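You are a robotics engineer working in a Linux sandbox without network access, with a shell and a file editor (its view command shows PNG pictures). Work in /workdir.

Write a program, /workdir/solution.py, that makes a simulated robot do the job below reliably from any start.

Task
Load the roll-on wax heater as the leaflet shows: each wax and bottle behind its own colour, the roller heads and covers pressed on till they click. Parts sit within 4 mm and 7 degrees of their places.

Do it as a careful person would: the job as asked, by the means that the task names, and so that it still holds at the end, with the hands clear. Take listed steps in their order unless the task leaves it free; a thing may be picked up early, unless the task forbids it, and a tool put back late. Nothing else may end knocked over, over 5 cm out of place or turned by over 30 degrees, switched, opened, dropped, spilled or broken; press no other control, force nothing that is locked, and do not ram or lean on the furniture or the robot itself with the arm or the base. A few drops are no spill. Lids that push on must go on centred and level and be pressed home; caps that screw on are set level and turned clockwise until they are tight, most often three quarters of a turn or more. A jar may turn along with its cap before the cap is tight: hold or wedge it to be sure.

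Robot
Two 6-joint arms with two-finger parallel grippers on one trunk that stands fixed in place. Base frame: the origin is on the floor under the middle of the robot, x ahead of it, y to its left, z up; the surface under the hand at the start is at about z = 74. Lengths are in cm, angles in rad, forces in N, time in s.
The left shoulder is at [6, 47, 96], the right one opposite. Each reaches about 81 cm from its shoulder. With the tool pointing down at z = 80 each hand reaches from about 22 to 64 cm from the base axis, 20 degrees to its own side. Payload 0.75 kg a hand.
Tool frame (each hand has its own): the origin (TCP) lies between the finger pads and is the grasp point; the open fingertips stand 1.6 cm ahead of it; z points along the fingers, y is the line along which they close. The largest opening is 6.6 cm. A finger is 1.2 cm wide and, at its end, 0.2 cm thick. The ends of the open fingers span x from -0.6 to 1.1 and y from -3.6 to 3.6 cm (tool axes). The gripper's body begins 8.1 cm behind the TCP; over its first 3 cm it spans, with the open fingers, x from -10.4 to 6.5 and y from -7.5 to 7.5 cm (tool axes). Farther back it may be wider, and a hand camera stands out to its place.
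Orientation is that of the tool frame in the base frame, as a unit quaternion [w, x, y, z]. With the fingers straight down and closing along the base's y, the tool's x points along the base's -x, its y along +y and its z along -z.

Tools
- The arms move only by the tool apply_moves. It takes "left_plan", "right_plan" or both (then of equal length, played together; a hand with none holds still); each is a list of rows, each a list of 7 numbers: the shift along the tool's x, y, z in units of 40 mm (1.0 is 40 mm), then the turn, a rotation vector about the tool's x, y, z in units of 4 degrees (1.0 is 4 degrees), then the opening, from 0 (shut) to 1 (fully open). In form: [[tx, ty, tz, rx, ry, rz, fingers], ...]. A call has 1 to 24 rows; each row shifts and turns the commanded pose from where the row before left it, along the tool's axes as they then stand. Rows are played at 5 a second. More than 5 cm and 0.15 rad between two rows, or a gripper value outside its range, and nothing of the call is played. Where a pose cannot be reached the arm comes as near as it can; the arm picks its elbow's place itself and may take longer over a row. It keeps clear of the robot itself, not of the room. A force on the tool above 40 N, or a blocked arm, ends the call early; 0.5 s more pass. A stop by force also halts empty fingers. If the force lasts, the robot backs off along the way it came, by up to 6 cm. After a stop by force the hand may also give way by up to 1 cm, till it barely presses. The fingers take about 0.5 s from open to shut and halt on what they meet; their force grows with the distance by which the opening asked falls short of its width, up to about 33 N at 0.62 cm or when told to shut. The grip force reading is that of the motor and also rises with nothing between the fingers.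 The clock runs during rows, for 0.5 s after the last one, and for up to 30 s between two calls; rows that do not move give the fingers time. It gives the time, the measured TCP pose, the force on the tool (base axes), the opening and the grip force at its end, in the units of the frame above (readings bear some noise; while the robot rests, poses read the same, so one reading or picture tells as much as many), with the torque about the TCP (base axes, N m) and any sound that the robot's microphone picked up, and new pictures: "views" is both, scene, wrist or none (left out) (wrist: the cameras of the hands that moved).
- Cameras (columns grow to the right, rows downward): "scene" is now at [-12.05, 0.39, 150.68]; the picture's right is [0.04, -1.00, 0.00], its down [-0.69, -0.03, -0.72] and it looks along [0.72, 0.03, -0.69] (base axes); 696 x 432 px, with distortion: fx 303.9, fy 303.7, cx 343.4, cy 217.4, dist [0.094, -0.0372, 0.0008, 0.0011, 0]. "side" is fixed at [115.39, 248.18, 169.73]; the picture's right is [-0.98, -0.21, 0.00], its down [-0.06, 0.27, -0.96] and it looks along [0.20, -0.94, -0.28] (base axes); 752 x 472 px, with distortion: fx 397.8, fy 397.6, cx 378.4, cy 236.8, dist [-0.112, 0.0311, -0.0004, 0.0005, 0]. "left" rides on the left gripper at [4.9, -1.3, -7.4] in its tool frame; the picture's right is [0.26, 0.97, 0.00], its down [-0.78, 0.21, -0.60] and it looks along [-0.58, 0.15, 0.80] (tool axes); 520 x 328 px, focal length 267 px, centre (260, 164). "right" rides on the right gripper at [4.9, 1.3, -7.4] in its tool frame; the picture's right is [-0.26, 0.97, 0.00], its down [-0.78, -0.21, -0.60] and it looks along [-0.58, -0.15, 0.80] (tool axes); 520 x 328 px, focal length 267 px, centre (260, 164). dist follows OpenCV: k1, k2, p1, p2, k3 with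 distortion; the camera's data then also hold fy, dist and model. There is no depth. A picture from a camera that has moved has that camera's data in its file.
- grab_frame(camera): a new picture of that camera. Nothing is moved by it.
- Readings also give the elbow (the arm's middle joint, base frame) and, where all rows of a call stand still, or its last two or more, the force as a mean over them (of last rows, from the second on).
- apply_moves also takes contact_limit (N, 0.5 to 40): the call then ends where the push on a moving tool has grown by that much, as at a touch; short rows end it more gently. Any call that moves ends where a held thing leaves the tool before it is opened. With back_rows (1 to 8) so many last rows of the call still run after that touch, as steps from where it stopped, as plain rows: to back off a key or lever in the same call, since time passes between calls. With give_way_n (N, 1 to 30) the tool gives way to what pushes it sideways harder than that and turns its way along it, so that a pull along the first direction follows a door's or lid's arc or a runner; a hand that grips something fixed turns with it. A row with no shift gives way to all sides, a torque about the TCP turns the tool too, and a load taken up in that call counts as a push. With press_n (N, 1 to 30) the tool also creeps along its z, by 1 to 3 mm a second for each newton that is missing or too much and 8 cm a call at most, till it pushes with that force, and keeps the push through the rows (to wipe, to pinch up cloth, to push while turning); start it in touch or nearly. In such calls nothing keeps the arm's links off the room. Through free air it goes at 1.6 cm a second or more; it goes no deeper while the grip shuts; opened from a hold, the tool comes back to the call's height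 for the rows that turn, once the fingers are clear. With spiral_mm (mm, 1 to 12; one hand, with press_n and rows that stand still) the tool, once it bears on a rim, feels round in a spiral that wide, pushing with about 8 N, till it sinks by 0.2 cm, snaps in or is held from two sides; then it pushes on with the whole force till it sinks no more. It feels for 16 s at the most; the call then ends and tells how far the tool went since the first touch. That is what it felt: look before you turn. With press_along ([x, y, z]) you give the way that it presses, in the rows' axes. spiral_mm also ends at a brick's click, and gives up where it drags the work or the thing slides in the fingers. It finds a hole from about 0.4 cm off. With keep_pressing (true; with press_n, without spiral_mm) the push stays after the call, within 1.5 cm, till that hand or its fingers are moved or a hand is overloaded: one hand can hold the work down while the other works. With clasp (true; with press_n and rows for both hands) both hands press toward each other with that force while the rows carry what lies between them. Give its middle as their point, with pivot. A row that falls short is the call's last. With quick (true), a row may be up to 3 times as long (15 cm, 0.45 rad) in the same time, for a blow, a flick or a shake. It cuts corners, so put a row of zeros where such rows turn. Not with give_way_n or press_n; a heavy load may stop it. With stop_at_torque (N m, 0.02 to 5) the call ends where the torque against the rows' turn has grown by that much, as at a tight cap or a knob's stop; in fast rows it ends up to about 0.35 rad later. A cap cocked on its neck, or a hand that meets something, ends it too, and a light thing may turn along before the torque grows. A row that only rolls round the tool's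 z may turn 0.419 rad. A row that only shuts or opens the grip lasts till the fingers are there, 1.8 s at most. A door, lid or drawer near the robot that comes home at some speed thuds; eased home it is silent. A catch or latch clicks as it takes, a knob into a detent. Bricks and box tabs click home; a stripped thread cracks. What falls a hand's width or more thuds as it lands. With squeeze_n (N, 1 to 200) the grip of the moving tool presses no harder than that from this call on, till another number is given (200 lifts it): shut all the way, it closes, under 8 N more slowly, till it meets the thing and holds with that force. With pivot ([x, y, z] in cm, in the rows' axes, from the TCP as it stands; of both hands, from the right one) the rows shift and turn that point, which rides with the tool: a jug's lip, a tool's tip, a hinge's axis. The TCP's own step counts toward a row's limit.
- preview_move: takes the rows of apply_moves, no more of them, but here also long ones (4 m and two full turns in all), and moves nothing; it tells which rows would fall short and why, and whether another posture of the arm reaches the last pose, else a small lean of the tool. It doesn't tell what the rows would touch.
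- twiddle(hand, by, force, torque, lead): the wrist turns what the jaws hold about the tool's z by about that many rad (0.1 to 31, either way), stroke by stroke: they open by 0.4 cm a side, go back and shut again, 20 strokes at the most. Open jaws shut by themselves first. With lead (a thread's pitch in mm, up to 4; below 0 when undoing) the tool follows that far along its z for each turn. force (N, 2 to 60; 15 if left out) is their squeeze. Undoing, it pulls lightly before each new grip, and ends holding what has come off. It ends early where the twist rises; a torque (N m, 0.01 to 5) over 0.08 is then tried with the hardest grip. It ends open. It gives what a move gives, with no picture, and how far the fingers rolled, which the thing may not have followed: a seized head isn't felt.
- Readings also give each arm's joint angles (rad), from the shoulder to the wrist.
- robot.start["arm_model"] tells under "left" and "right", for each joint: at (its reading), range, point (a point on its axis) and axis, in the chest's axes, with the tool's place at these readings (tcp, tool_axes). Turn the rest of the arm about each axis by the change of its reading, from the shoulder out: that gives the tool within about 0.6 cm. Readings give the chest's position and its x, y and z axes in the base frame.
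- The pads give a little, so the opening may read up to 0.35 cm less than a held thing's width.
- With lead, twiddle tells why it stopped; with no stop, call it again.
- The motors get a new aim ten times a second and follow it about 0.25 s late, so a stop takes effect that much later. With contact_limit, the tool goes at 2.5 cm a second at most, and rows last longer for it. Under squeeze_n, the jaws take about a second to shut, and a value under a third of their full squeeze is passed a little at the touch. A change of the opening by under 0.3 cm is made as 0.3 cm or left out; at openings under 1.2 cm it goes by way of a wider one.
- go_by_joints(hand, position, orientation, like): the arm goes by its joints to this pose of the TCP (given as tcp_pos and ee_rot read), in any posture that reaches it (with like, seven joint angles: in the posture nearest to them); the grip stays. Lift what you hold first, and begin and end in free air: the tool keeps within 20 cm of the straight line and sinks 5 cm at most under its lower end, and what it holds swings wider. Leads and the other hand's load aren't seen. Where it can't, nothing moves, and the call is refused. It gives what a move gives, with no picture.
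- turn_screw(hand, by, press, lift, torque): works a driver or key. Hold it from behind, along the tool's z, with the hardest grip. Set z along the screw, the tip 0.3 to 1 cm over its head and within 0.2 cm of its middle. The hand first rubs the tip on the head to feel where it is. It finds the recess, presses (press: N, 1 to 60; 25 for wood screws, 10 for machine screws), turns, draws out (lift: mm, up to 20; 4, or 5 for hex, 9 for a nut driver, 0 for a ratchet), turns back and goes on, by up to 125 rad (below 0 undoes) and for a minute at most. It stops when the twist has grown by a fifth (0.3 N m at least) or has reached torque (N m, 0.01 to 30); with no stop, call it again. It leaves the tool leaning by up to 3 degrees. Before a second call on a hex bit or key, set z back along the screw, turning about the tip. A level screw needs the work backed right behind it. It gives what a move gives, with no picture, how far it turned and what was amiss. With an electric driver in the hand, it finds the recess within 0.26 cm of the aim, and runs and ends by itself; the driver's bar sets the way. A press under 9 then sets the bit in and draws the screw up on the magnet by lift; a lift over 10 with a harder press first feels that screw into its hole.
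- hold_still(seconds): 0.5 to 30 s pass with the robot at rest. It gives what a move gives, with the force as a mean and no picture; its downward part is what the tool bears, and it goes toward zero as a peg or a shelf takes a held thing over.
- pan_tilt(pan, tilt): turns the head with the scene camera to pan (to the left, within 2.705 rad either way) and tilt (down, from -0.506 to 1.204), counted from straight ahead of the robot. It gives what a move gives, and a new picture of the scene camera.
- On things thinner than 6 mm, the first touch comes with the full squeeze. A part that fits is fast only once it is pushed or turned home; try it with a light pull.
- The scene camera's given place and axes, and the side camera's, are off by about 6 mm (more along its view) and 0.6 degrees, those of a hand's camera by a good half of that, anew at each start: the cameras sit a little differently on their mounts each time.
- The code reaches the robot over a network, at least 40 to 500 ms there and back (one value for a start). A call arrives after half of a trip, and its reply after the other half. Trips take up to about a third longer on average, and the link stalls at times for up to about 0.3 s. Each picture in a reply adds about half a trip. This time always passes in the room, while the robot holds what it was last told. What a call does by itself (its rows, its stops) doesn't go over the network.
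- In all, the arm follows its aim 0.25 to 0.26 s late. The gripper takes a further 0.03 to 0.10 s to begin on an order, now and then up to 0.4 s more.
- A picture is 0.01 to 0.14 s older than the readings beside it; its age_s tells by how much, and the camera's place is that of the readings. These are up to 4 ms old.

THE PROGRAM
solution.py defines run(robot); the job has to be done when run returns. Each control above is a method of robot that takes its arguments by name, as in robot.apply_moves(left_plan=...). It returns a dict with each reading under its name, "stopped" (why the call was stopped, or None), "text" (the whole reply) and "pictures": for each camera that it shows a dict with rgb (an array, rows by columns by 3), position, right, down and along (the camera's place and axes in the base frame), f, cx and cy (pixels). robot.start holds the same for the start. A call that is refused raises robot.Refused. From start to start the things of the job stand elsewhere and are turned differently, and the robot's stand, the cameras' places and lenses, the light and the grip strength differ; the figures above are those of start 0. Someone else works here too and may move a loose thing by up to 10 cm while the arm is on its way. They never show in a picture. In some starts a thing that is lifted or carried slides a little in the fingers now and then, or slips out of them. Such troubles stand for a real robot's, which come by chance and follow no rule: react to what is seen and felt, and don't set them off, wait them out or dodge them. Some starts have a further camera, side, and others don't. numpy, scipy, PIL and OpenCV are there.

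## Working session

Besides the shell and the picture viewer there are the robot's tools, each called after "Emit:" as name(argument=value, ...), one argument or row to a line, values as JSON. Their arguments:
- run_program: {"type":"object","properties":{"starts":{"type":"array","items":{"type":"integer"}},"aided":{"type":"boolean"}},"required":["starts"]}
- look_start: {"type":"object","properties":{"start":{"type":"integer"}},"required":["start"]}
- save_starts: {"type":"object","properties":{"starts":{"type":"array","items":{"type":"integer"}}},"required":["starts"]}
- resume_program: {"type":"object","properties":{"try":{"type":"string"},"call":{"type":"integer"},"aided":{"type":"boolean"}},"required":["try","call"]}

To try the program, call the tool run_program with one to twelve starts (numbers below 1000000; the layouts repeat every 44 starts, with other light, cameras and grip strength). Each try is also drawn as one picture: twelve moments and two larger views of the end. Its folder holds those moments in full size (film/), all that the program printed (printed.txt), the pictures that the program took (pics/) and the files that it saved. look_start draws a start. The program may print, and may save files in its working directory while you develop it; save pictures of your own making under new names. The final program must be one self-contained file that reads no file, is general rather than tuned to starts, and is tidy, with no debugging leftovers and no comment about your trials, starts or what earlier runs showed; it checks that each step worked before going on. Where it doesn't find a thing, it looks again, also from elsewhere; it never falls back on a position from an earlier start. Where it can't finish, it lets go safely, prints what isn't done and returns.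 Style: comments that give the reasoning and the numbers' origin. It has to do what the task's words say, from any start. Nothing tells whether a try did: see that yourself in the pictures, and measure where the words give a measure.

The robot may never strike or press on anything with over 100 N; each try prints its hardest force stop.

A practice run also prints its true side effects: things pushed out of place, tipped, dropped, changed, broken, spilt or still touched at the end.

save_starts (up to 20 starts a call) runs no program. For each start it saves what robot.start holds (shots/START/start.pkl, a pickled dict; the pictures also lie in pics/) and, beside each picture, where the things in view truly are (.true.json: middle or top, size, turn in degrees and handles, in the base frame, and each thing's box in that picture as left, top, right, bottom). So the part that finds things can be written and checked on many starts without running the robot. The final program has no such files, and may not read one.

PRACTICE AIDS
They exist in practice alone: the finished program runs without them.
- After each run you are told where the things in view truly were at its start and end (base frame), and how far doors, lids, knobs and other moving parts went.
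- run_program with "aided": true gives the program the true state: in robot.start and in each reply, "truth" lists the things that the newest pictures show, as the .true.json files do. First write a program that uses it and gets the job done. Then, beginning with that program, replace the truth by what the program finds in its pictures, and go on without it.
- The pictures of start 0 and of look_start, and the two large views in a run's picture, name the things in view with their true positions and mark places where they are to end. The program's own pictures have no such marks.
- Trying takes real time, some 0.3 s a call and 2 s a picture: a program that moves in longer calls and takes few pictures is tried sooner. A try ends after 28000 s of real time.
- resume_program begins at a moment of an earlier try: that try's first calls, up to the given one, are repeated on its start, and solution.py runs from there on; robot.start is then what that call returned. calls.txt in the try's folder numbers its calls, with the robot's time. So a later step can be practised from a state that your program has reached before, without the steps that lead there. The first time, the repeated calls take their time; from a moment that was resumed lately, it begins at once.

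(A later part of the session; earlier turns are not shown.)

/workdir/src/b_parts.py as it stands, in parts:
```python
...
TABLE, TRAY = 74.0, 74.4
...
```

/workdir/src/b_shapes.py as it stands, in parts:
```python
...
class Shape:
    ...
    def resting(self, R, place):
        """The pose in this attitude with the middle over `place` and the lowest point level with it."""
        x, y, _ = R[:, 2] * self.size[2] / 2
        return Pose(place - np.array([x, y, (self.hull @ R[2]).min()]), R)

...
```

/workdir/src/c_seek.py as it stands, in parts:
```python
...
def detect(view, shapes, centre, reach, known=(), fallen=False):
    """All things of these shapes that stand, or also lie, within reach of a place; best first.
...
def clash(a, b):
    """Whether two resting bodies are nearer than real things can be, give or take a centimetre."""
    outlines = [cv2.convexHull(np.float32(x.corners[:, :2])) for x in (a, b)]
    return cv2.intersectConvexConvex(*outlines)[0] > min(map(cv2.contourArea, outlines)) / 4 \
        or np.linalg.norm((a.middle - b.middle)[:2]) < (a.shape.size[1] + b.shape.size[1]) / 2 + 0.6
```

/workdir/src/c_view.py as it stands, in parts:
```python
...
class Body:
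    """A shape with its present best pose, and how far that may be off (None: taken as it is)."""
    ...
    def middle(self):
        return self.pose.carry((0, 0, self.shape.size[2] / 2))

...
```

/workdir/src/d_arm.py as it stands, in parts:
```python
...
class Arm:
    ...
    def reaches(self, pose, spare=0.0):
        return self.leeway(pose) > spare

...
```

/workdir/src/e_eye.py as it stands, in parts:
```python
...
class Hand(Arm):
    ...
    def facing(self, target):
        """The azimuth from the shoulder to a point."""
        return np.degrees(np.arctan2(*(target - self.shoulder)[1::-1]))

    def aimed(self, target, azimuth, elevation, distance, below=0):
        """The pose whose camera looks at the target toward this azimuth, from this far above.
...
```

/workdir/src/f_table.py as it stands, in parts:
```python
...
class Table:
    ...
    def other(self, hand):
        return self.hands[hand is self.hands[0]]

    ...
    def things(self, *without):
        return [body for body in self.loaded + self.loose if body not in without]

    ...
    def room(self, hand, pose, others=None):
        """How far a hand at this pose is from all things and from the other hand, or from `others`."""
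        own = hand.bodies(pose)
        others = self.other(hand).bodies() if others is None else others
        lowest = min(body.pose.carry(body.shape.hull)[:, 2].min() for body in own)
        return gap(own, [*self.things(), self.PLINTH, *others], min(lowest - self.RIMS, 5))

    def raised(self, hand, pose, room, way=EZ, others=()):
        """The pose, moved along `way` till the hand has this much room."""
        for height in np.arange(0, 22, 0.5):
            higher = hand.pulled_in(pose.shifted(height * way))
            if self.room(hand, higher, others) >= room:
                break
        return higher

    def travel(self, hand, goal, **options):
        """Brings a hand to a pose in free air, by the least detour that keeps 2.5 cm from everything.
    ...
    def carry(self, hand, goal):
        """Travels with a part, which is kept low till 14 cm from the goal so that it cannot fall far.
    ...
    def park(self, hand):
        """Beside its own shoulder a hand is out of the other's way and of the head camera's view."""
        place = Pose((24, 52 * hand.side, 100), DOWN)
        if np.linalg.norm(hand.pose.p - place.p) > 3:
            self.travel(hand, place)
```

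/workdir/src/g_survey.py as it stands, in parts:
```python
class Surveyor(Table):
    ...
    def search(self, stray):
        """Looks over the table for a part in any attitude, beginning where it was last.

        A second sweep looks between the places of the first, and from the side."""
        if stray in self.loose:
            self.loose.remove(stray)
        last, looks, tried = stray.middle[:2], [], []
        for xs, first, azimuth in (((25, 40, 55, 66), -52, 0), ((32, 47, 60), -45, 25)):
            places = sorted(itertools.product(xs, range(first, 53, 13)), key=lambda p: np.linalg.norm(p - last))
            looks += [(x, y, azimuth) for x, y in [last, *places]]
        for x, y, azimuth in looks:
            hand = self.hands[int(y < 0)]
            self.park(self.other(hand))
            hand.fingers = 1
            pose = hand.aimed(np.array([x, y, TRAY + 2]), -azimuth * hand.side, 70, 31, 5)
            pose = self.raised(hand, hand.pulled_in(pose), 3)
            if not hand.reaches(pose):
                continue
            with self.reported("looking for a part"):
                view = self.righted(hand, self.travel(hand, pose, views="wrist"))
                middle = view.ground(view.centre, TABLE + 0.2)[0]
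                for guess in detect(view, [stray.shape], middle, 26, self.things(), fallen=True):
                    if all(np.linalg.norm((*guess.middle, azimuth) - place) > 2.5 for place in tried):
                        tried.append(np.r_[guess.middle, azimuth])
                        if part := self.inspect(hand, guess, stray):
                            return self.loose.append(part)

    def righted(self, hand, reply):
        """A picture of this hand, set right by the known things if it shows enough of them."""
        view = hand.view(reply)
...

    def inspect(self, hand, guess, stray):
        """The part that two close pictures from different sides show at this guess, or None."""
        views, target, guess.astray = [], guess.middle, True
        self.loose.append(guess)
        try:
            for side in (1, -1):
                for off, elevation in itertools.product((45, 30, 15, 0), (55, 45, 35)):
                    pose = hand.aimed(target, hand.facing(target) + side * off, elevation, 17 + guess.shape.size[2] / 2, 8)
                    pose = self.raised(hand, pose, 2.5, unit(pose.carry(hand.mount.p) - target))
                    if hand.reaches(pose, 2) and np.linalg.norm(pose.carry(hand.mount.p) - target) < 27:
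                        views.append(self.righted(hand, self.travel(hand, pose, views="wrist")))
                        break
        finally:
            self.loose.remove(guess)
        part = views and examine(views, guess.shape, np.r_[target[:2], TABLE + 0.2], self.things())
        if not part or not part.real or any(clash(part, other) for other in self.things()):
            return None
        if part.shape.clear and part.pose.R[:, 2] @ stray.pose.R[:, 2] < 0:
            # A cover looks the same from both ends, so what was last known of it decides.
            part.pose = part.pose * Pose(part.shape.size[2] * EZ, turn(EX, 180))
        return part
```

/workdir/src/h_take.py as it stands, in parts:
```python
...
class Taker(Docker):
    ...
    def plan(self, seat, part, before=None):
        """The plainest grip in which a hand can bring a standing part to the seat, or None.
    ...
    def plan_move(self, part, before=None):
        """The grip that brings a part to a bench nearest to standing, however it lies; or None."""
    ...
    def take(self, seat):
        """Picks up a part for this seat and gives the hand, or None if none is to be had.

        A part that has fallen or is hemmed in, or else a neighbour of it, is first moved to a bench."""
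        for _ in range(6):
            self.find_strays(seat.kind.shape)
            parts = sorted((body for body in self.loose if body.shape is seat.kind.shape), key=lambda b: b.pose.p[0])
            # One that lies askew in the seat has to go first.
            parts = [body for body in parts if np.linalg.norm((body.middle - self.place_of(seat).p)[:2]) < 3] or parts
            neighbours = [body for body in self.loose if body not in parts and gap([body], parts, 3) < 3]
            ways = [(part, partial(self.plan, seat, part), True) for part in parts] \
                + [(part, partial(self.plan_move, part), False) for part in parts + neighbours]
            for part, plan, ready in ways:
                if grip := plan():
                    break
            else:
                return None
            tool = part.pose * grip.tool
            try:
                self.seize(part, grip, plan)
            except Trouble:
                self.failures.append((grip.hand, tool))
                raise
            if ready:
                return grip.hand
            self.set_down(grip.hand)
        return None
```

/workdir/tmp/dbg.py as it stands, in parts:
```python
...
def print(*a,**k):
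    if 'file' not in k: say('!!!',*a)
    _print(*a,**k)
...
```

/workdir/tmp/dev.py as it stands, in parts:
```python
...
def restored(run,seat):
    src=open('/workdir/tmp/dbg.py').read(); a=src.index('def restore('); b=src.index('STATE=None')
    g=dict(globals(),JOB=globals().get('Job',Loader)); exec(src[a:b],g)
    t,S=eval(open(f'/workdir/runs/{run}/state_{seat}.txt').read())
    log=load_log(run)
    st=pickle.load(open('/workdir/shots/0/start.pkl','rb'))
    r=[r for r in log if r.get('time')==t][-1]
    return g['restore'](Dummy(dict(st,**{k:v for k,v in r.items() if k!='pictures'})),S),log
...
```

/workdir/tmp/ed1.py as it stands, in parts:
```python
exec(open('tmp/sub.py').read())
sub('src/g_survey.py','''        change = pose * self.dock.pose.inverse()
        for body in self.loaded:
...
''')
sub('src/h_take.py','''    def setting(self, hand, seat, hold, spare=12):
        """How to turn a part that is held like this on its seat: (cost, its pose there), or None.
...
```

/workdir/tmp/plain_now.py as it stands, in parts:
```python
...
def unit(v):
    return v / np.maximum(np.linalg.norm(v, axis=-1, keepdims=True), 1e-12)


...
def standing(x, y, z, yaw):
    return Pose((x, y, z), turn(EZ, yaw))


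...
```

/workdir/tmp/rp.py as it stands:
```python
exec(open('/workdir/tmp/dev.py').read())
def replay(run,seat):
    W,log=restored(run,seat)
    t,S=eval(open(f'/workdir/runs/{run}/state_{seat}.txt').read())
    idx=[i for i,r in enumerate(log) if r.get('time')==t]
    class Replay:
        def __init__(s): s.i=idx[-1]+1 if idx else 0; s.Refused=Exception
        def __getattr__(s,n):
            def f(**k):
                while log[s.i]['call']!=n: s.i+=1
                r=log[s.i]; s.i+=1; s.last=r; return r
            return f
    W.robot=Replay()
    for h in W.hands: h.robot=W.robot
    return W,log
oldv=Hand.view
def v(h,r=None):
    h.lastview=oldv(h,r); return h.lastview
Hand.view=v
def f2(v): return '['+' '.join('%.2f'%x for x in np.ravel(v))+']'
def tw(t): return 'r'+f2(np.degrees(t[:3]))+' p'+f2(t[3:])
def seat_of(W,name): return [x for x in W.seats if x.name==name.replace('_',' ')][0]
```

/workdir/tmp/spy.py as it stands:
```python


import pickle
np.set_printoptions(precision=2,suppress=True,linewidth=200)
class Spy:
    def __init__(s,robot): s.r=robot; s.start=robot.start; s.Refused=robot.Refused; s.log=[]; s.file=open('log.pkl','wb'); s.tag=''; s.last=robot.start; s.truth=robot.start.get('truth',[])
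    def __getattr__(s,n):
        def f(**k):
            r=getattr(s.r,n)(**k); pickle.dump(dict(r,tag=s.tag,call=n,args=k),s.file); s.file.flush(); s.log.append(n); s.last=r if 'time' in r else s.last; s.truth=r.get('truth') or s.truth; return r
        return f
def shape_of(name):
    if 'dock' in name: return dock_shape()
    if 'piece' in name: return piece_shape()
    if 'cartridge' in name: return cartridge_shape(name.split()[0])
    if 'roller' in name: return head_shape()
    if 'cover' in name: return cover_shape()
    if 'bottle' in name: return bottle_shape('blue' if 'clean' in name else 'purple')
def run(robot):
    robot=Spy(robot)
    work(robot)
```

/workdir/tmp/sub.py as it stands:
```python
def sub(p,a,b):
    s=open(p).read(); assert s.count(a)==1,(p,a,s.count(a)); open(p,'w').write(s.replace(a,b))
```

View /workdir/tmp/a.png

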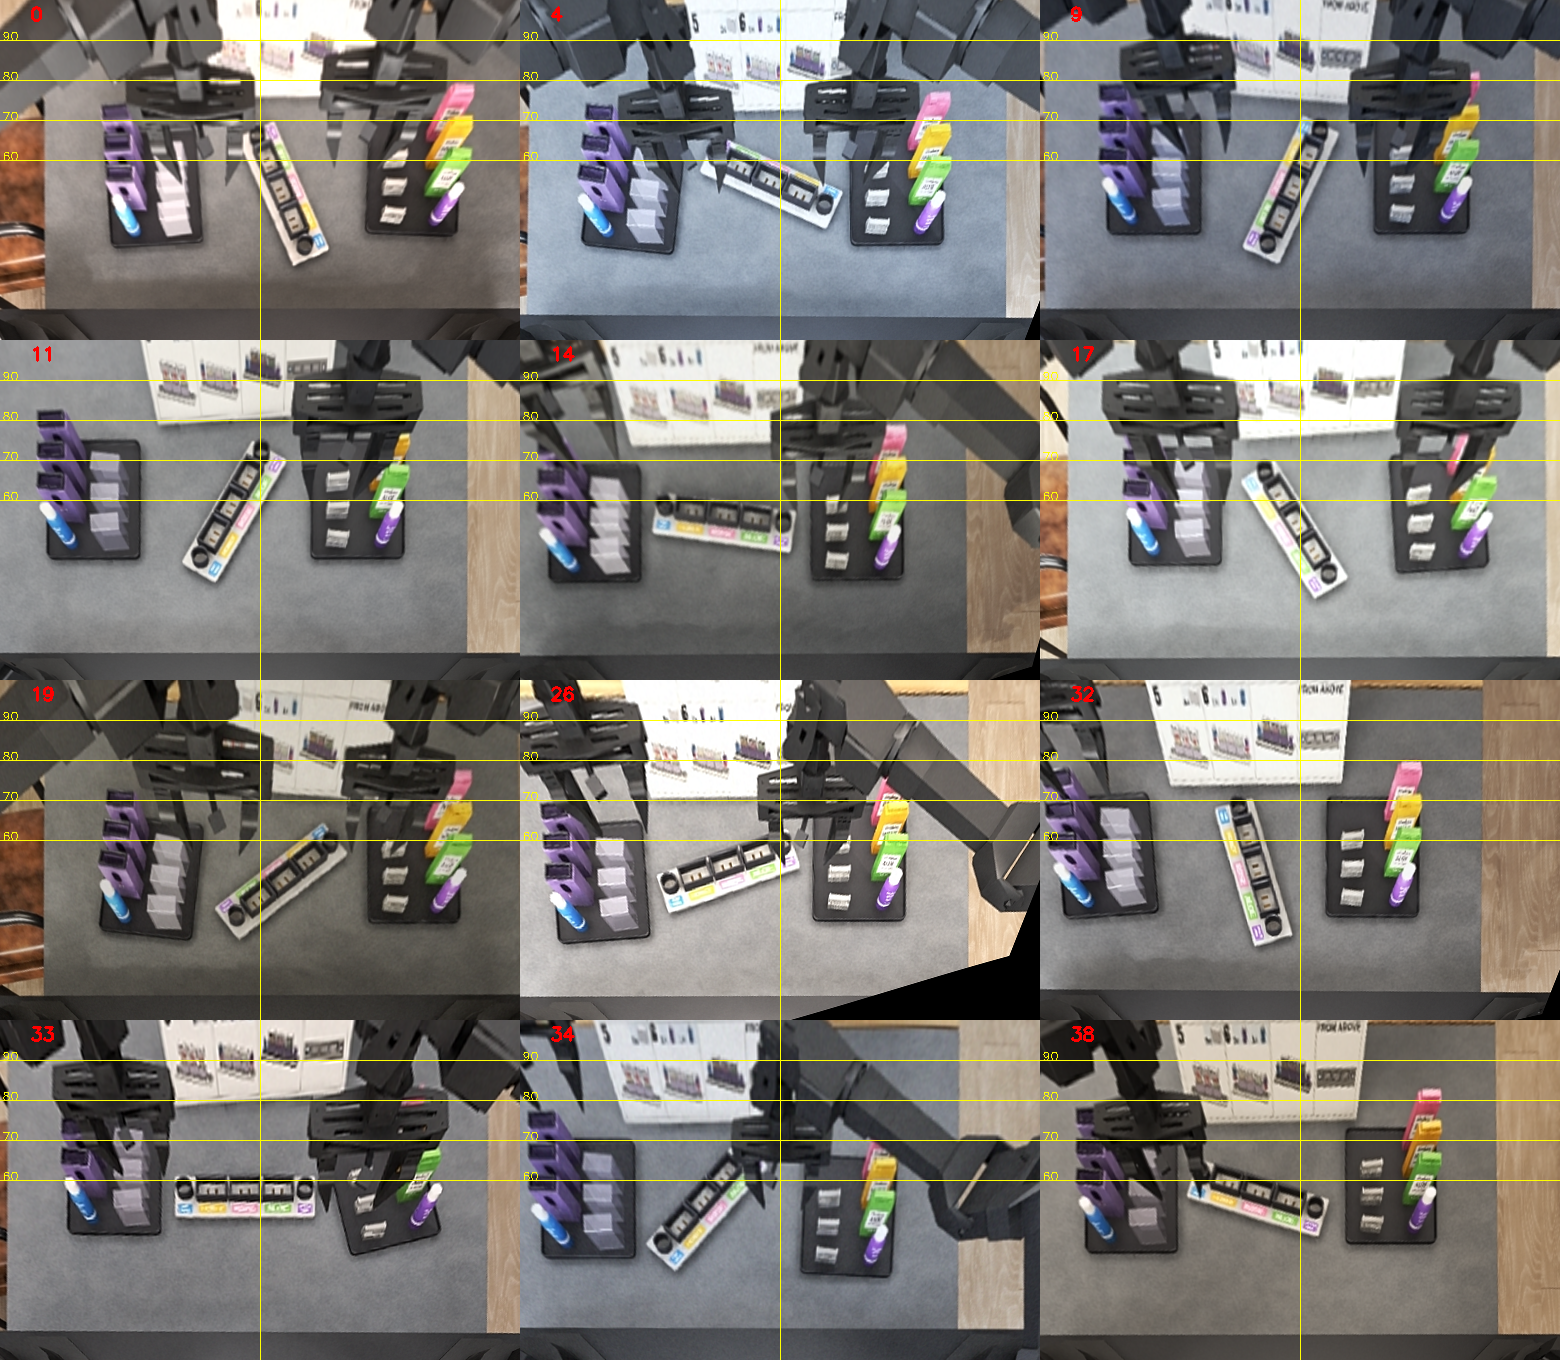

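```bash
cd /workdir; cp -r src src_bak_2120; cat > tmp/e1.py <<'E'
exec(open('tmp/sub.py').read())
sub('src/g_survey.py','''                for guess in detect(view, [stray.shape], middle, 26, self.things(), fallen=True):
                    if all(np.linalg.norm((*guess.middle, azimuth) - place) > 2.5 for place in tried):
                        tried.append(np.r_[guess.middle, azimuth])
                        if part := self.inspect(hand, guess, stray):
                            return self.loose.append(part)
''','''                for guess in detect(view, [stray.shape], middle, 26, self.things(), fallen=True):
                    # The leaflet, with its pictures of the parts, closes the aisle from 70 cm on.
                    printed = guess.middle[0] > 68 and abs(guess.middle[1] - self.aisle) < 22
                    if not printed and all(np.linalg.norm((*guess.middle, azimuth) - place) > 2.5 for place in tried):
                        tried.append(np.r_[guess.middle, azimuth])
                        if part := self.inspect(guess, stray):
                            return self.loose.append(part)
''')
sub('src/g_survey.py','''    def inspect(self, hand, guess, stray):
        """The part that two close pictures from different sides show at this guess, or None."""
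        views, target, guess.astray = [], guess.middle, True
        self.loose.append(guess)
        try:
            for side in (1, -1):
                for off, elevation in itertools.product((45, 30, 15, 0), (55, 45, 35)):
                    pose = hand.aimed(target, hand.facing(target) + side * off, elevation, 17 + guess.shape.size[2] / 2, 8)
                    pose = self.raised(hand, pose, 2.5, unit(pose.carry(hand.mount.p) - target))
                    if hand.reaches(pose, 2) and np.linalg.norm(pose.carry(hand.mount.p) - target) < 27:
                        views.append(self.righted(hand, self.travel(hand, pose, views="wrist")))
                        break
''','''    def inspect(self, guess, stray):
        """The part that two close pictures from different sides show at this guess, or None."""
        views, target, guess.astray = [], guess.middle, True
        hand = self.hands[int(target[1] < 0)]
        self.park(self.other(hand))
        hand.fingers = 1
        self.loose.append(guess)
        try:
            for side in (1, -1):
                for off, elevation, distance in itertools.product(
                        (45, 30, 15, 0), (55, 45, 35), np.arange(17 + guess.shape.size[2] / 2, 27.5)):
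                    pose = hand.aimed(target, hand.facing(target) + side * off, elevation, distance, 8)
                    if hand.reaches(pose, 3) and self.room(hand, pose, ()) > 2.5:
                        views.append(self.righted(hand, self.travel(hand, pose, views="wrist")))
                        break
''')
sub('src/h_take.py','''                if grip := plan():
                    break
            else:
                return None
''','''                if grip := plan():
                    break
            else:
                # What seems out of reach may have been seen amiss.
                for part in parts:
                    part.astray = True
                return None
''')
E
python3 tmp/e1.py; grep -n "inspect" tmp/spy.py tmp/dbg.py tmp/x7.py; cat tmp/dbg.py
```

```text
tmp/dbg.py:67:@wrapm(Surveyor,'inspect')
tmp/dbg.py:70:    say(f'  #{n}-{len(W.robot.log)} inspect',f2(guess.middle),'lean %.0f sc %.2f ->'%(guess.pose.lean,guess.score),r and f2(r.middle)+' lean %.0f sup %.2f'%(r.pose.lean,r.support),near_truth(W,r or guess)); return r


import time
LOG=open('debug.txt','w')
def say(*a): print(*a,file=LOG,flush=True)
def f2(v): return '['+' '.join('%.2f'%x for x in np.ravel(v))+']'
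def tw(t): return 'r'+f2(np.degrees(t[:3]))+' p'+f2(t[3:])
def truth_rel(W,part,goalp=None):
    T=W.robot.truth
    if not T: return ''
    d=[t for t in T if 'dock' in t['name']]
    c=[t for t in T if shape_of(t['name']) and np.allclose(shape_of(t['name']).size,part.shape.size)]
    if not d or not c: return ''
    t=min(c,key=lambda t:np.linalg.norm(t['centre']-part.middle)); D=standing(*d[0]['centre'][:2],TABLE,d[0]['yaw'])
    return 'true mid %s yaw %.0f tilt %.0f'%(f2(D.inverse().carry(t['centre'])),wrap(t['yaw']-d[0]['yaw'],180),t['tilt'])
def rel(W,b):
    P=W.dock.pose.inverse()*b.pose
    return 'mid %s foot %s yaw %.1f lean %.1f sup %.2f/%d'%(f2(P.carry((0,0,b.shape.size[2]/2))),f2(P.p),wrap(P.yaw,180),P.lean,b.support,b.shown)
def overlay(view,bodies,screens,sc=2):
    im=cv2.resize((255*(view.rgb[:,:,::-1]/255.)**.8).astype('u1'),None,fx=sc,fy=sc,interpolation=cv2.INTER_CUBIC)
    for b in bodies:
        t=Trace(view,b,[*bodies,*screens])
        if not len(t): continue
        t.search(3); w=t.misfit(.7)[2]
        for p,a,k in zip(t.pixels,t.along,w):
            p=(p+.5)*sc-.5
            cv2.line(im,tuple(((p-a*1.5)*8).astype(int)),tuple(((p+a*1.5)*8).astype(int)),(0,255,255) if k>.5 else (0,0,255),1,cv2.LINE_AA,3)
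    return im[::-1,::-1]
def wrapm(cls,name):
    def deco(f):
        old=getattr(cls,name); setattr(cls,name,lambda *a,**k:f(old,*a,**k)); return f
    return deco
@wrapm(Loader,'measure')
def _(old,W,views,part,screens,*a,**k):
    if SINGLE and len(views)>1:
        for v in views:
            keep=[(b,b.pose) for b in W.loaded]; b=Body(part.shape,part.pose,part.spread); b.prior=part.prior
            if part in W.loaded: continue
            old(W,[copy.copy(v)],b,screens,*a,**k); say('      single',rel(W,b))
            for x,p in keep: x.pose=p
    before=part.pose
    r=old(W,views,part,screens,*a,**k)
    say(f'   #{len(W.robot.log)} v{len(views)}',rel(W,part),truth_rel(W,part),'| chg',tw(part.pose.twist_from(before)))
    bodies=list({id(x):x for x in [part,*W.loaded]}.values())
    cv2.imwrite('m%04d.jpg'%len(W.robot.log),np.hstack([overlay(v,bodies,screens) for v in views]))
    P=lambda p:(p.p,p.R)
    (lambda x:0)((len(W.robot.log),[(v.rgb,P(v.frame),P(v.mount),v.focal,v.centre,np.packbits(v.free)) for v in views],[(b.shape.size,b.shape.spots[:1],P(b.pose)) for b in bodies],[(b.shape.size,b.shape.blocks,P(b.pose)) for b in screens]))
    return r
@wrapm(Surveyor,'confirm')
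def _(old,W,hand,reply,part):
    b=part.pose
    try: old(W,hand,reply,part)
    except Trouble: say(f'  #{len(W.robot.log)} confirm False',[(f2(x.middle),x is part) for x in W.loose if x.astray]); raise
    say(f'  #{len(W.robot.log)} confirm True',tw(part.pose.twist_from(b)),'err',f2(hand.error[0]),f2(np.degrees(rotvec(hand.error[1]))))
def near_truth(W,part):
    c=[t for t in W.robot.truth if shape_of(t['name']) and np.allclose(shape_of(t['name']).size,part.shape.size)]
    if not c: return ''
    t=min(c,key=lambda t:np.linalg.norm(t['centre']-part.middle)); return 'true %s tilt %s yaw %s'%(t['centre'],t['tilt'],t['yaw'])
@wrapm(Taker,'seize')
def _(old,W,part,grip,plan):
    t=part.pose*grip.tool
    say(f'  #{len(W.robot.log)} seize',plan.func.__name__,grip.hand.name,f2(part.middle),'lean %.0f tool tilt %.0f w %.1f/%.1f'%(part.pose.lean,180-t.lean,grip.width,grip.opening),near_truth(W,part))
    return old(W,part,grip,plan)
@wrapm(Taker,'set_down')
def _(old,W,hand):
    part=hand.held; old(W,hand); say(f'  #{len(W.robot.log)} set down',f2(part.middle),'lean %.0f'%part.pose.lean)
@wrapm(Surveyor,'inspect')
def _(old,W,hand,guess,stray):
    n=len(W.robot.log); r=old(W,hand,guess,stray)
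    say(f'  #{n}-{len(W.robot.log)} inspect',f2(guess.middle),'lean %.0f sc %.2f ->'%(guess.pose.lean,guess.score),r and f2(r.middle)+' lean %.0f sup %.2f'%(r.pose.lean,r.support),near_truth(W,r or guess)); return r
_examine=examine; KEPT=[0]
def examine(views,shape,place,screens):
    P=lambda p:(p.p,p.R); KEPT[0]+=1
    pickle.dump(([(v.rgb,P(v.frame),P(v.prior),P(v.mount),v.spread,v.focal,v.centre,v.free) for v in views],shape.size,shape.spots[:1],place,[(b.shape.size,b.shape.spots[:1],P(b.pose)) for b in screens],TRUTH()),open('ex%02d.pkl'%KEPT[0],'wb'))
    r=_examine(views,shape,place,screens)
    cv2.imwrite('ex%02d.jpg'%KEPT[0],np.hstack([cv2.resize(v.rgb[::-1,::-1,::-1],None,fx=1,fy=1) for v in views])); return r
@wrapm(Arm,'play')
def _(old,h,*a,**k):
    try: r=old(h,*a,**k)
    except Trouble as e: say(f'  #{len(h.robot.log)} TROUBLE',e,h.robot.last['text'][:300].split('time:')[0]); raise
    extra={k:v for k,v in r.items() if 'sound' in k or 'hear' in k}
    if (VERBOSE and h.held) or extra or 'click' in r['text']: say(f'      #{len(h.robot.log)} {h.name[0]} miss',tw(h.read.twist_from(h.aim)),'F',f2(h.force),'w',h.width,extra or '')
    return r
@wrapm(Surveyor,'find_dock')
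def _(old,W,*a,**k):
    old(W,*a,**k); say(f'#{len(W.robot.log)} dock',f2(W.dock.pose.p),'%.1f'%W.dock.pose.yaw,[(t['centre'],t['yaw']) for t in W.robot.truth if 'dock' in t['name']])
SINGLE=False; VERBOSE=True; SHOTS=[]
def snapshot(W):
    P=lambda p:(p.p.tolist(),p.R.tolist())
    idx=lambda b:[i for i,x in enumerate(W.seats) if x.kind.shape is b.shape][0]
    return dict(aisle=float(W.aisle),model=W.robot.start['arm_model'],dock=P(W.dock.pose),loose=[(idx(b),P(b.pose),0,float(getattr(b,'score',1))) for b in W.loose],
        seats=[(x.part and P(x.part.pose),x.done) for x in W.seats],
        hands=[(P(h.mount),1.0,[e.tolist() for e in h.error],[(q.tolist(),[x.tolist() for x in e]) for q,e in h.errors],h.lag.tolist(),P(h.command),P(h.aim)) for h in W.hands])
def restore(robot,S):
    robot.start=dict(robot.start,arm_model=S['model'],pictures=dict(left=None,right=None)); robot.last=robot.start
    cal=Hand.calibrate; Hand.calibrate=lambda h,p:None; W=JOB(robot); Hand.calibrate=cal
    W.dock=Body(dock_shape(),Pose(*S['dock'])); W.aisle=S.get('aisle',0)
    for i,p,f,sc in S['loose']:
        b=Body(W.seats[i].kind.shape,Pose(*p),W.STANDING); b.finder=W.hands[f]; b.score=sc; W.loose.append(b)
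    for x,(p,d) in zip(W.seats,S['seats']):
        if p: x.part=Body(x.kind.shape,Pose(*p),sigmas(0.2,0.7,0.04,0.03))
        x.done=d
    A=np.array
    for h,(m,ms,e,es,lag,c,a) in zip(W.hands,S['hands']):
        h.mount=Pose(*m); h.mount_support=ms; h.error=tuple(map(A,e)); h.errors=[(A(q),tuple(map(A,x))) for q,x in es]; h.lag=A(lag); h.command=Pose(*c); h.aim=Pose(*a)
    return W
STATE=None; JOB=Job
def work(robot):
    global TRUTH; TRUTH=lambda:robot.truth
    try:
        if STATE: W=restore(robot,STATE)
        else:
            W=Job(robot)
            if not W.prepare(): return
        PRE(W)
        for seat in 2*W.seats[FIRST:NSEATS]:
            if seat.done or (seat.after and not seat.after.done): continue
            say(f'#{len(robot.log)} SEAT',seat.name,'t',robot.last['time'],'cpu %.0f'%time.process_time())
            SEEN.append(seat.name); open('state_%s.txt'%(seat.name.replace(' ','_')+'2'*(SEEN.count(seat.name)>1)),'w').write(repr((robot.last['time'],snapshot(W))))
            if seat.after is None or seat.after.done: W.fill(seat)
            if not seat.done and STOP: break
        W.let_go()
        for h in W.hands: W.park(h)
        _print('not done:',[x.name for x in W.seats[FIRST:NSEATS] if not x.done],'rss MB',__import__('resource').getrusage(0).ru_maxrss//1024)
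    except Exception as e:
        import traceback; say(traceback.format_exc()); print(repr(e))
SEEN=[]; FIRST=0; PRE=lambda W:None
NSEATS=14; STOP=True
_print=print
def print(*a,**k):
    if 'file' not in k: say('!!!',*a)
    _print(*a,**k)
@wrapm(Surveyor,'survey')
def _(old,W):
    old(W); say(f'#{len(W.robot.log)} survey',[(f2(b.pose.p[:2]),round(float(b.score),2)) for b in W.loose],'missing',sum(W.missing().values()))

@wrapm(Loader,'poke')
def _(old,W,seat,height):
    n=len(W.robot.log); old(W,seat,height); say(f'  #{n}-{len(W.robot.log)} poke {height:.2f}')
```

```bash
cd /workdir; sed -i 's/def _(old,W,hand,guess,stray):/def _(old,W,guess,stray):/; s/r=old(W,hand,guess,stray)/r=old(W,guess,stray)/' tmp/dbg.py; cat > tmp/t91.py <<'E'
exec(open('/workdir/tmp/rp.py').read())
W,log=restored('035_start3007','rose_cover')
for h in W.hands: h.error=(np.zeros(3),np.eye(3))
for name in ('rose cover','rose cartridge'):
  shape=seat_of(W,name).kind.shape
  print(name)
  for x in range(72,19,-4):
    row=''
    for y in range(56,-57,-8):
        guess=Body(shape,shape.resting(shape.rests[0 if 'cover' in name else 1],np.array([x,y,TABLE])))
        if any(clash(guess,o) for o in W.things()): row+='    --   '; continue
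        target=guess.middle; hand=W.hands[int(target[1]<0)]; W.loose.append(guess); res=[]
        for side in (1,-1):
            for off, elevation, distance in itertools.product((45, 30, 15, 0), (55, 45, 35), np.arange(17 + guess.shape.size[2] / 2, 27.5)):
                pose = hand.aimed(target, hand.facing(target) + side * off, elevation, distance, 8)
                if hand.reaches(pose, 3) and W.room(hand, pose, ()) > 2.5: res.append('%d%s'%(off//15,'abc'[(55-elevation)//10])+'%02d'%distance); break
            else: res.append('....')
        W.loose.remove(guess); row+=res[0]+res[1]+' '
    print(x,row)
seat=seat_of(W,'rose cover')
for x,y,yaw in [(60.5,-3,-13),(60,0,0),(60,0,45),(60,0,90),(56,0,0),(64,-10,0),(64,10,90)]:
    b=Body(seat.kind.shape,standing(x,y,TABLE,yaw)); W.loose.append(b)
    g=W.plan(seat,b); m=g or W.plan_move(b); print(x,y,yaw,bool(g),bool(m)); W.loose.remove(b)
E
python3 tmp/t91.py
```

```text
rose cover
72 3b193b24 3b193b21 3b193b23 3b203c19 3c193c25 3c252c21 2c241c22 0c260c26 1c212c24 2c203c25 3c233c19 3b263b20 3b213b19 3b203b19 3b223b19 
68 3a193a22 3a193a19 3a193a21 3a193b19 3b193b22 3b253c23 3c262c22 2c261c24 2c213c26 3c213b26 3b203b19 3b193a19 3a193a19 3a193a19 3a203a19 
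64 3a193a19 3a193a19 3a193a19 3a193a19 3a193a21 3b193b21 3c193c25 2c212c25 3c233c19 3b193b19 3a193a19 3a193a19 3a193a19 3a193a19 3a193a19 
60 3a193a19 3a193a19 3a193a19 3a193a19 3a193a19 3a193a20 3b193b24 3c212c19 3b223b19 3a193a19 3a193a19 3a193a19 3a193a19 3a193a19 3a193a19 
56 3a193a19 3a193a19 3a193a19     --   3a193a19 3a193a19 3a193b19 3b233c21 3a253a19 3a193a19 3a193a19 3a193a19 3a193a19 3a193a19 3a193a19 
52 3a193a19 3a193a19 3a193a19     --   3a193a19 3a193a19 3a193a19 3b193b20 3a193a19 3a193a19 3a193a19 3a193a20 3a193a19 3a193a19 3a193a19 
48 3a193a19 3a193a19 3a213a19     --   3a193a19 3a193a19 3a193a19 3a193a25 3a193a19 3a193a19 3a193a19 3a203a19 3a193a20 3a193a19 3a193a19 
44 3a193a19 3a223a19 3a213a21     --   3a193a19 3a193a19 3a193a19 3a193a19 3a193a19 3a193a19 3a193a19     --   3a193a19 3a193a19 3a193a19 
40 3a193a19 3a213a19     --   3a193a21 3a193a19 3a233a19 1a263a19 0a193a19 3a190a25 3a193a25 3a203a19 3a193a19 3a193a19 3a193a19 3a193a19 
36 3a193a19 3a193a19     --   3a193a22 3a193a19 3a223a19 3a263a19 3c263a19 3a193a26 3a193a24 3a193a19 3a193a19 3a193a19 3a193a19 3a193a19 
32 3a193a19 3a193a19 3a193a19 3a193a19 3a193a19     --       --       --       --       --   3a193a19 3a193a19 3a193a19 3a193a19 3a193a19 
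28 3a193a19 ....3a19 3a193a19 3a193a19 3a193a19     --       --       --       --       --   3a193a19 3a193a19 3a193a19 3a19.... 3a193a19 
24 ........ ........ ........ ....3a19 3a213a19     --       --       --       --       --   3a193a20 3a193a20 ........ ........ ........ 
20 ........ ........ ........ ........ 3a213a19 3a213a19 3a213a25 3a212a26 3a243a20 3a193a20 3a193a20 ........ ........ ........ ........ 
rose cartridge
72 3b223b23 3a263b22 3b223b22 3b223b27 3b273c25 3c252c22 2c241c23 1c270c27 2c272c24 2c223c25 3c233b27 3b253b22 3b223b22 3b223b22 3b223b22 
68 3a223a22 3a223a22 3a223a22 3a223b22 3a273b22 3b253c23 3c262c22 2c261c24 2c223c26 3c223b25 3b223b22 3a253a22 3a223a22 3a223a22 3a223a22 
64 3a223a22 3a223a22 3a223a22 3a223a22 3a223a22 3a253b22 3b273c25 2c222c25 3c233b27 3b223a27 3a223a22 3a223a22 3a223a22 3a223a22 3a223a22 
60 3a223a22 3a223a22 3a223a22 3a223a22 3a223a22 3a223a22 3b223b23 3c222b27 3b223b22 3a223a22 3a223a22 3a223a22 3a223a22 3a223a22 3a223a22 
56 3a223a22 3a223a22 3a223a22     --   3a223a22 3a223a22 3a223a25 3b223c22 3a233a22 3a223a22 3a223a22 3a223a22 3a223a22 3a223a22 3a223a22 
52 3a223a22 3a223a22 3a223a22     --   3a223a22 3a223a22 3a223a22 3a253b22 3a223a22 3a223a22 3a223a22 3a223a23 3a223a23 3a223a22 3a223a22 
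48 3a223a22 3a223a22 3a243a22     --   3a223a22 3a223a22 3a223a22 3a223a23 3a223a22 3a223a22 3a223a22 3a223a22 3a223a23 3a223a22 3a223a22 
44 3a223a22 3a243a22 3a233a23     --   3a223a22 3a223a22 3a223a22 3a223a22 3a223a22 3a223a22 3a233a22     --       --   3a223a22 3a223a22 
40 3a223a22 3a243a22     --   3a223a24 3a223a22 3a273a22 0a233a22 0a263a22 3a220a27 3a222a22 3a233a22 3a223a22 3a223a22 3a223a22 3a223a22 
36 3a223a22 3a223a22     --   3a223a24 3a223a22 3a253a22 3b273a22 3c273a22 3a223b27 3a223a26 3a223a22 3a223a22 3a223a22 3a223a22 3a223a22 
32 3a223a22 3a223a22 3a223a22 3a223a22 3a223a22     --       --       --       --       --   3a223a22 3a223a22 3a223a22 3a223a22 3a223a22 
28 2a223a22 ....3a22 ....3a22 3a223a22 3a223a22     --       --       --       --       --   3a223a22 3a223a22 3a22.... 3a22.... 3a223a22 
24 ........ ........ ........ ....3a22 3a243a22     --       --       --       --       --   3a223a23 3a22.... ........ ........ ........ 
20 ........ ........ ........ ........ 3a243a22 3a243a22 3a243a26 3a241a24 3a263a23 3a223a23 3a223a23 ........ ........ ........ ........ 
60.5 -3 -13 False False
60 0 0 False False
60 0 45 False True
60 0 90 False False
56 0 0 True True
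64 -10 0 True True
64 10 90 True True
```

```bash
cd /workdir; cat src/h_dock.py; sed -n 40,170p src/b_parts.py
```

```text
class Docker(Surveyor):
    """Brings the dock to where both arms reach all of it from above, its labels toward the robot."""
    HOME = standing(28, 0, TABLE, -90)

    def dock_way(self, straight):
        """Poses 2 cm or 8 degrees apart: `straight` cm toward the robot, on to the middle between
        the trays' near ends, where there is room to turn, round, and home."""
        here = self.dock.pose
        x, y = here.p[:2]
        stops = [(x, y, here.yaw)]
        yaw = here.yaw + wrap(self.HOME.yaw - here.yaw)
        if x > 32:
            stops += [(max(x - straight, min(41, x)), y, here.yaw), (min(41, x), self.aisle, here.yaw),
                      (min(41, x), self.aisle, yaw), (28, self.aisle, yaw)]
        stops = np.array(stops + [(*self.HOME.p[:2], yaw)])
        way = [here]
        for a, b in zip(stops, stops[1:]):
            count = int(np.linalg.norm((b - a) / (2, 2, 8)) + 0.9)
            way += [standing(*stop[:2], TABLE, stop[2]) for stop in np.linspace(a, b, count + 1)[1:]]
        return way

    def dock_plan(self, hands):
        """The hand and the grip on a socket that leave the least of the way: (hand, grip, poses).

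        Turning the dock by an outer socket would pry the fingers open, so those only tow it."""
        options = []
        for straight, hand, wax, yaw, tilt, tip in itertools.product(
                (0, 9), hands, WAXES, (0, 180), (0, -12, 12, -24, 24, -35, 35), (0, -8, 8)):
            grip = Pose((*SOCKETS[wax], RIM + 0.2 + 0.006 * abs(tilt)),
                        turn(EZ, yaw) @ turn(EX, tip) @ turn(EY, tilt) @ DOWN)
            # Tilted far toward its long side, the gripper would come down on the dock.
            if grip.R[2, 0] > 0.45 or not hand.reaches(self.dock.pose * grip, 5):
                continue
            way, poses = self.dock_way(straight), []
            for pose in way:
                tool = pose * grip
                if not hand.reaches(tool, 5) or gap(hand.bodies(tool), [*self.loose, self.PLINTH], 1.5) < 1.5 \
                        or poses and np.abs(hand.joints(tool) - hand.joints(poses[-1] * grip)).max() > 0.6 \
                        or wax != "rose" and (len(poses) > 6 or abs(wrap(pose.yaw - way[0].yaw)) > 1):
                    break
                poses.append(pose)
            if len(poses) > min(2, len(way) - 1):
                cost = len(way) - len(poses) + 0.05 * abs(tilt) + 0.4 * abs(tip) + 0.3 * straight + 2 * (wax != "rose")
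                options.append((cost, hand, grip, poses))
        if not options:
            raise Trouble("the dock is out of reach")
        return min(options, key=lambda o: o[0])[1:]

    def sight_dock(self, hand, reply):
        """Whether this hand's picture shows the dock where it is thought to be; refines both."""
        view = hand.view(reply)
        if lock(view, self.loaded, self.loose, reach=3.5) < 0.5:
            return False
        seen = Body(self.dock.shape, self.dock.pose, sigmas(0.05, 1.0, 1.2, 0.03))
        fit([view], [seen], self.things(self.dock), (1.6, 1, 0.8))
        self.move_load(seen.pose)
        hand.learn(view)
        return True

    def locate_dock(self):
        """The head camera places the dock to a centimetre; a hand above it does so to 3 mm."""
        for hand in (hand for hand in self.hands if not hand.held):
            self.park(self.other(hand))
            hand.fingers = 1
            above = self.dock.pose * Pose((-11 * hand.side, 0, RIM + 4), turn(EZ, 90 - 90 * hand.side) @ DOWN)
            if self.sight_dock(hand, self.travel(hand, self.raised(hand, above, 3), views="wrist")):
                return
        raise Trouble("the hands do not see the dock")

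    def slide_dock(self):
        """The dock is heavier than a hand's payload, so it is slid, with a part of its weight lifted."""
        for _ in range(8):
            miss = self.HOME.twist_from(self.dock.pose)
            if np.linalg.norm(miss[3:5]) < 2 and abs(miss[2]) < np.radians(6):
                return self.locate_dock()
            hand, grip, _ = self.dock_plan(self.hands)
            self.park(self.other(hand))
            above = self.raised(hand, (self.dock.pose * grip).shifted(10 * EZ), 3)
            with self.reported("sliding the dock"):
                if self.sight_dock(hand, self.travel(hand, above, views="wrist")):
                    self.drag_dock(hand)
            self.find_dock()
        raise Trouble("the dock could not be brought within reach")

    def drag_dock(self, hand):
        _, grip, way = self.dock_plan([hand])
        way = [way[0].inverse() * pose for pose in way]
        above = self.raised(hand, (self.dock.pose * grip).shifted(4.5 * EZ), 2.0)
        if not self.sight_dock(hand, self.travel(hand, above, views="wrist")):
            return
        # The socket is 4.92 cm across: the open fingers clear it by 8 mm a side.
        way = [self.dock.pose * pose for pose in way]
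        hand.settle(hand.pulled_in((way[0] * grip).shifted(2.5 * EZ)), -EZ)
        try:
            hand.go(way[0] * grip, stride=1.0)
            hand.grip(0, squeeze_n=200)
            if abs(hand.width - 4.9) > 0.45:
                raise Trouble("the fingers missed the dock's socket")
            # The closing fingers have squared the hand. A command 1.8 cm higher lifts some 10 N.
            grip = Pose(grip.p, (way[0].inverse() * hand.pose).R)
            way = way[:1] + list(itertools.takewhile(lambda pose: hand.reaches(pose * grip, -2), way[1:]))
            lift = 1.0 if grip.p[0] else 1.8
            hand.go(*[(pose * grip).shifted(lift * EZ) for pose in way], stride=1.5)
            hand.go(way[-1] * grip, stride=0.6)
        finally:
            hand.grip(WIDEST)
            left = hand.pose * grip.inverse()
            self.move_load(standing(*left.p[:2], TABLE, left.yaw))
            hand.go(hand.pulled_in(hand.pose.shifted(7 * EZ)))

def piece_shape():
    s = Shape((6.4, 3.8, 8.5), falls=((EX, 90), (EY, 90), (EX, 180)))
    s.box((6.4, 3.8), 0, 7.8)
    s.walls((5.8, 3.16), (5.1, 2.5), 7.7, 8.2)
    s.walls((5.8, 3.16), (5.5, 2.86), 7.7, 8.5)
    for size, z, weight in (((5.8, 3.16), 7.8, 0.7), ((5.8, 3.16), 8.5, 0.7), ((5.1, 2.5), 7.8, 0.7), ((5.1, 2.5), 8.2, 0.4)):
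        s.rectangle(size, z, weight=weight)
    s.uprights((5.8, 3.16), 7.8, 8.5, weight=0.7)
    # The window is an oval.
    oval = [(0, 4.0), (0.63, 4.27), (0.89, 4.9), (0.89, 5.9), (0.63, 6.53), (0, 6.8)]
    for y, k, (a, b) in itertools.product((-1.9, 1.9), (-1, 1), itertools.pairwise(oval)):
        s.line((k * a[0], y, a[1]), (k * b[0], y, b[1]), side=(k * (b[1] - a[1]), 0, a[0] - b[0]), contrast=1, margin=0)
    s.paint("mauve", (-2.4, 2.4), (-1.9, 1.9), (2.6, 4.8, 7))
    s.paint("purple", (-3.2, 3.2), (-1, 1), (2.6, 4.8, 7))
    s.paint("purple", (-1.2, 0, 1.2), (-0.5, 0.5), [7.8])
    return s.finish()


def cartridge_shape(colour):
    s = Shape((5.0, 2.4, 10.6))
    s.box((5.0, 2.4), 0, 9.8)
    s.box((4.2, 1.56), 9.8, 10.42, weight=0.5)
    s.rectangle((4.09, 1.24), 10.6, weight=0.5)
    s.block((4.09, 1.24), 10.42, 10.6)
    for y in (-1.2, 1.2):
        for k, z in ((-1, 2.6), (1, 7.45)):
            s.line((k * 2.03, y, 2.6), (k * 2.03, y, 7.45), side=(-k, 0, 0), contrast=1)
            s.line((-2.03, y, z), (2.03, y, z), side=(0, 0, -k), contrast=1)
    s.paint(colour, (-1.8, 0, 1.8), (-1.2, 1.2), (0.7, 8, 9.3))
    s.paint(colour, (-2.5, 2.5), (-0.6, 0.6), (1, 5, 9))
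    s.paint(colour, (-1.5, 0, 1.5), [0], [10.6])
    return s.finish()


def head_shape():
    s = Shape((5.0, 2.4, 2.8), falls=((EX, 111), (EY, 90), (EX, 175)))
    s.box((5.0, 2.4), 0, 1.38)
    s.rectangle((4.25, 1.62), 0, contrast=-1)
    s.rod((-2.2, 0, 2.14), (2.2, 0, 2.14), 0.66)
    s.block((4.6, 0.9), 1.38, 2.6)
    for x in (-2.5, 2.5):
        s.block((0.25, 1.38), 1.38, 2.68, (x * 0.95, 0))
        s.line((x, -0.69, 2.68), (x, 0.69, 2.68))
        for y in (-0.69, 0.69):
            s.line((x, y, 1.38), (x, y, 2.68))
    s.paint("pale", (-1.8, 0, 1.8), (-1.2, 1.2), [0.7])
    s.paint("pale", (-1.8, 0, 1.8), [0], [2.7])
    s.paint("dull", (-3.4, 3.4), (-0.8, 0.8), [0.6])
    s.paint("dull", (-1.2, 1.2), (-2.2, 2.2), [0])
    return s.finish()


def cover_shape():
    s = Shape((6.4, 3.8, 5.85), clear=True)
    s.box((6.4, 3.8), 0, 5.85)
    s.paint("lilac", (-2.4, 0, 2.4), (-1.2, 1.2), [5.85])
    s.paint("lilac", (-2.4, 2.4), (-1.9, 1.9), (1, 4))
    s.paint("lilac", (-3.2, 3.2), [0], (1, 4))
    return s.finish()


def bottle_shape(colour):
    s = Shape((3.2, 3.2, 9.45), falls=((EX, 90),))
    s.cylinder(1.62, 0, 6.6)
    s.block((2, 2), 6.6, 7.5)
    s.cylinder(1.15, 7.5, 9.4)
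    for z in (7.5, 9.4):
        s.circle(1.15, z)
    for z, side in ((1.35, 1), (1.95, -1)):
        s.circle(1.62, z, side=(0, 0, side), contrast=1)
    s.circle(1.52, 0.05, weight=0.5)
    s.paint(colour, (-1.62, 1.62), [0], (2.5, 4, 6))
    s.paint(colour, [0], (-1.62, 1.62), (2.5, 4, 6))
    s.paint("pale", (-0.5, 0.5), (-0.5, 0.5), [9.4])
    return s.finish()


def finger_corners(width, side, z):
    """The section of a finger at the tool's z: it is a wedge that widens toward the hand."""
    back = 1.7 - z
    return [(x, side * (width / 2 + y), z)
            for x in (-0.3 - 0.3 * back, 0.95 + 0.25 * back) for y in (0, 0.2 + 0.42 * back)]


def fingertip(R, width=0):
    """The lowest corner of the fingertips, from the TCP of a tool that is turned like this."""
    return min((R @ corner for side in (-1, 1) for corner in finger_corners(width, side, 1.7)), key=lambda c: c[2])


def block_shape(size):
    s = Shape(size)
    s.block(size[:2], 0, size[2])
    return s.finish()


def plinth_shape():
    """The front of the robot's own plinth, and the pedestals of the arms, whose axes are at x = 0."""
    s = Shape((22, 130, 29))
    s.block((8, 130), 0, 9.3, (7, 0))
    for y in (-47, 47):
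        s.cylinder(7, 9.3, 29, (0, y))
    return s.finish()


@lru_cache
def gripper_shape(width):
    """The hand as blocks: fingers in steps, their rail, the brackets across it, the motor."""
    s = Shape((21, 15, -20), hand=True)
    for side in (-1, 1):
        for high, low in itertools.pairwise((1.7, 0.6, -0.6, -1.8, -3.2, -5, -8.1)):
            corners = np.array(finger_corners(width, side, max((low + high) / 2 - 0.2, -5.5)))[:, :2]
            s.block(np.ptp(corners, axis=0), low, high, corners.mean(0))
    s.block((6.4, 15), -11.1, -8.1)
    s.block((16.9, 5.4), -12.5, -8.1, (-1.95, 0))
    s.block((7.5, 7.5), -20, -11.1)
    return s.finish()


def finger_outline():
    """The edges of the open fingers as their own camera sees them against a lighter ground."""
    s = Shape((0, 0, 0), spacing=0.25)
    for k in (-1, 1):
        near, far = (0.84, k * 3.3, 1.62), (-0.17, k * 3.3, 1.58)
        s.line(near, far, side=(0, k, 0), contrast=-1, margin=0.1)
        s.line(far, (-1.89, k * 3.74, -3.5), side=(0, k, 0), contrast=-1, margin=0.1)
        s.line(near, (1.99, k * 5.66, -3.95), side=(-1, 0, 0), contrast=-1, margin=0.1)
    return s.finish()
```

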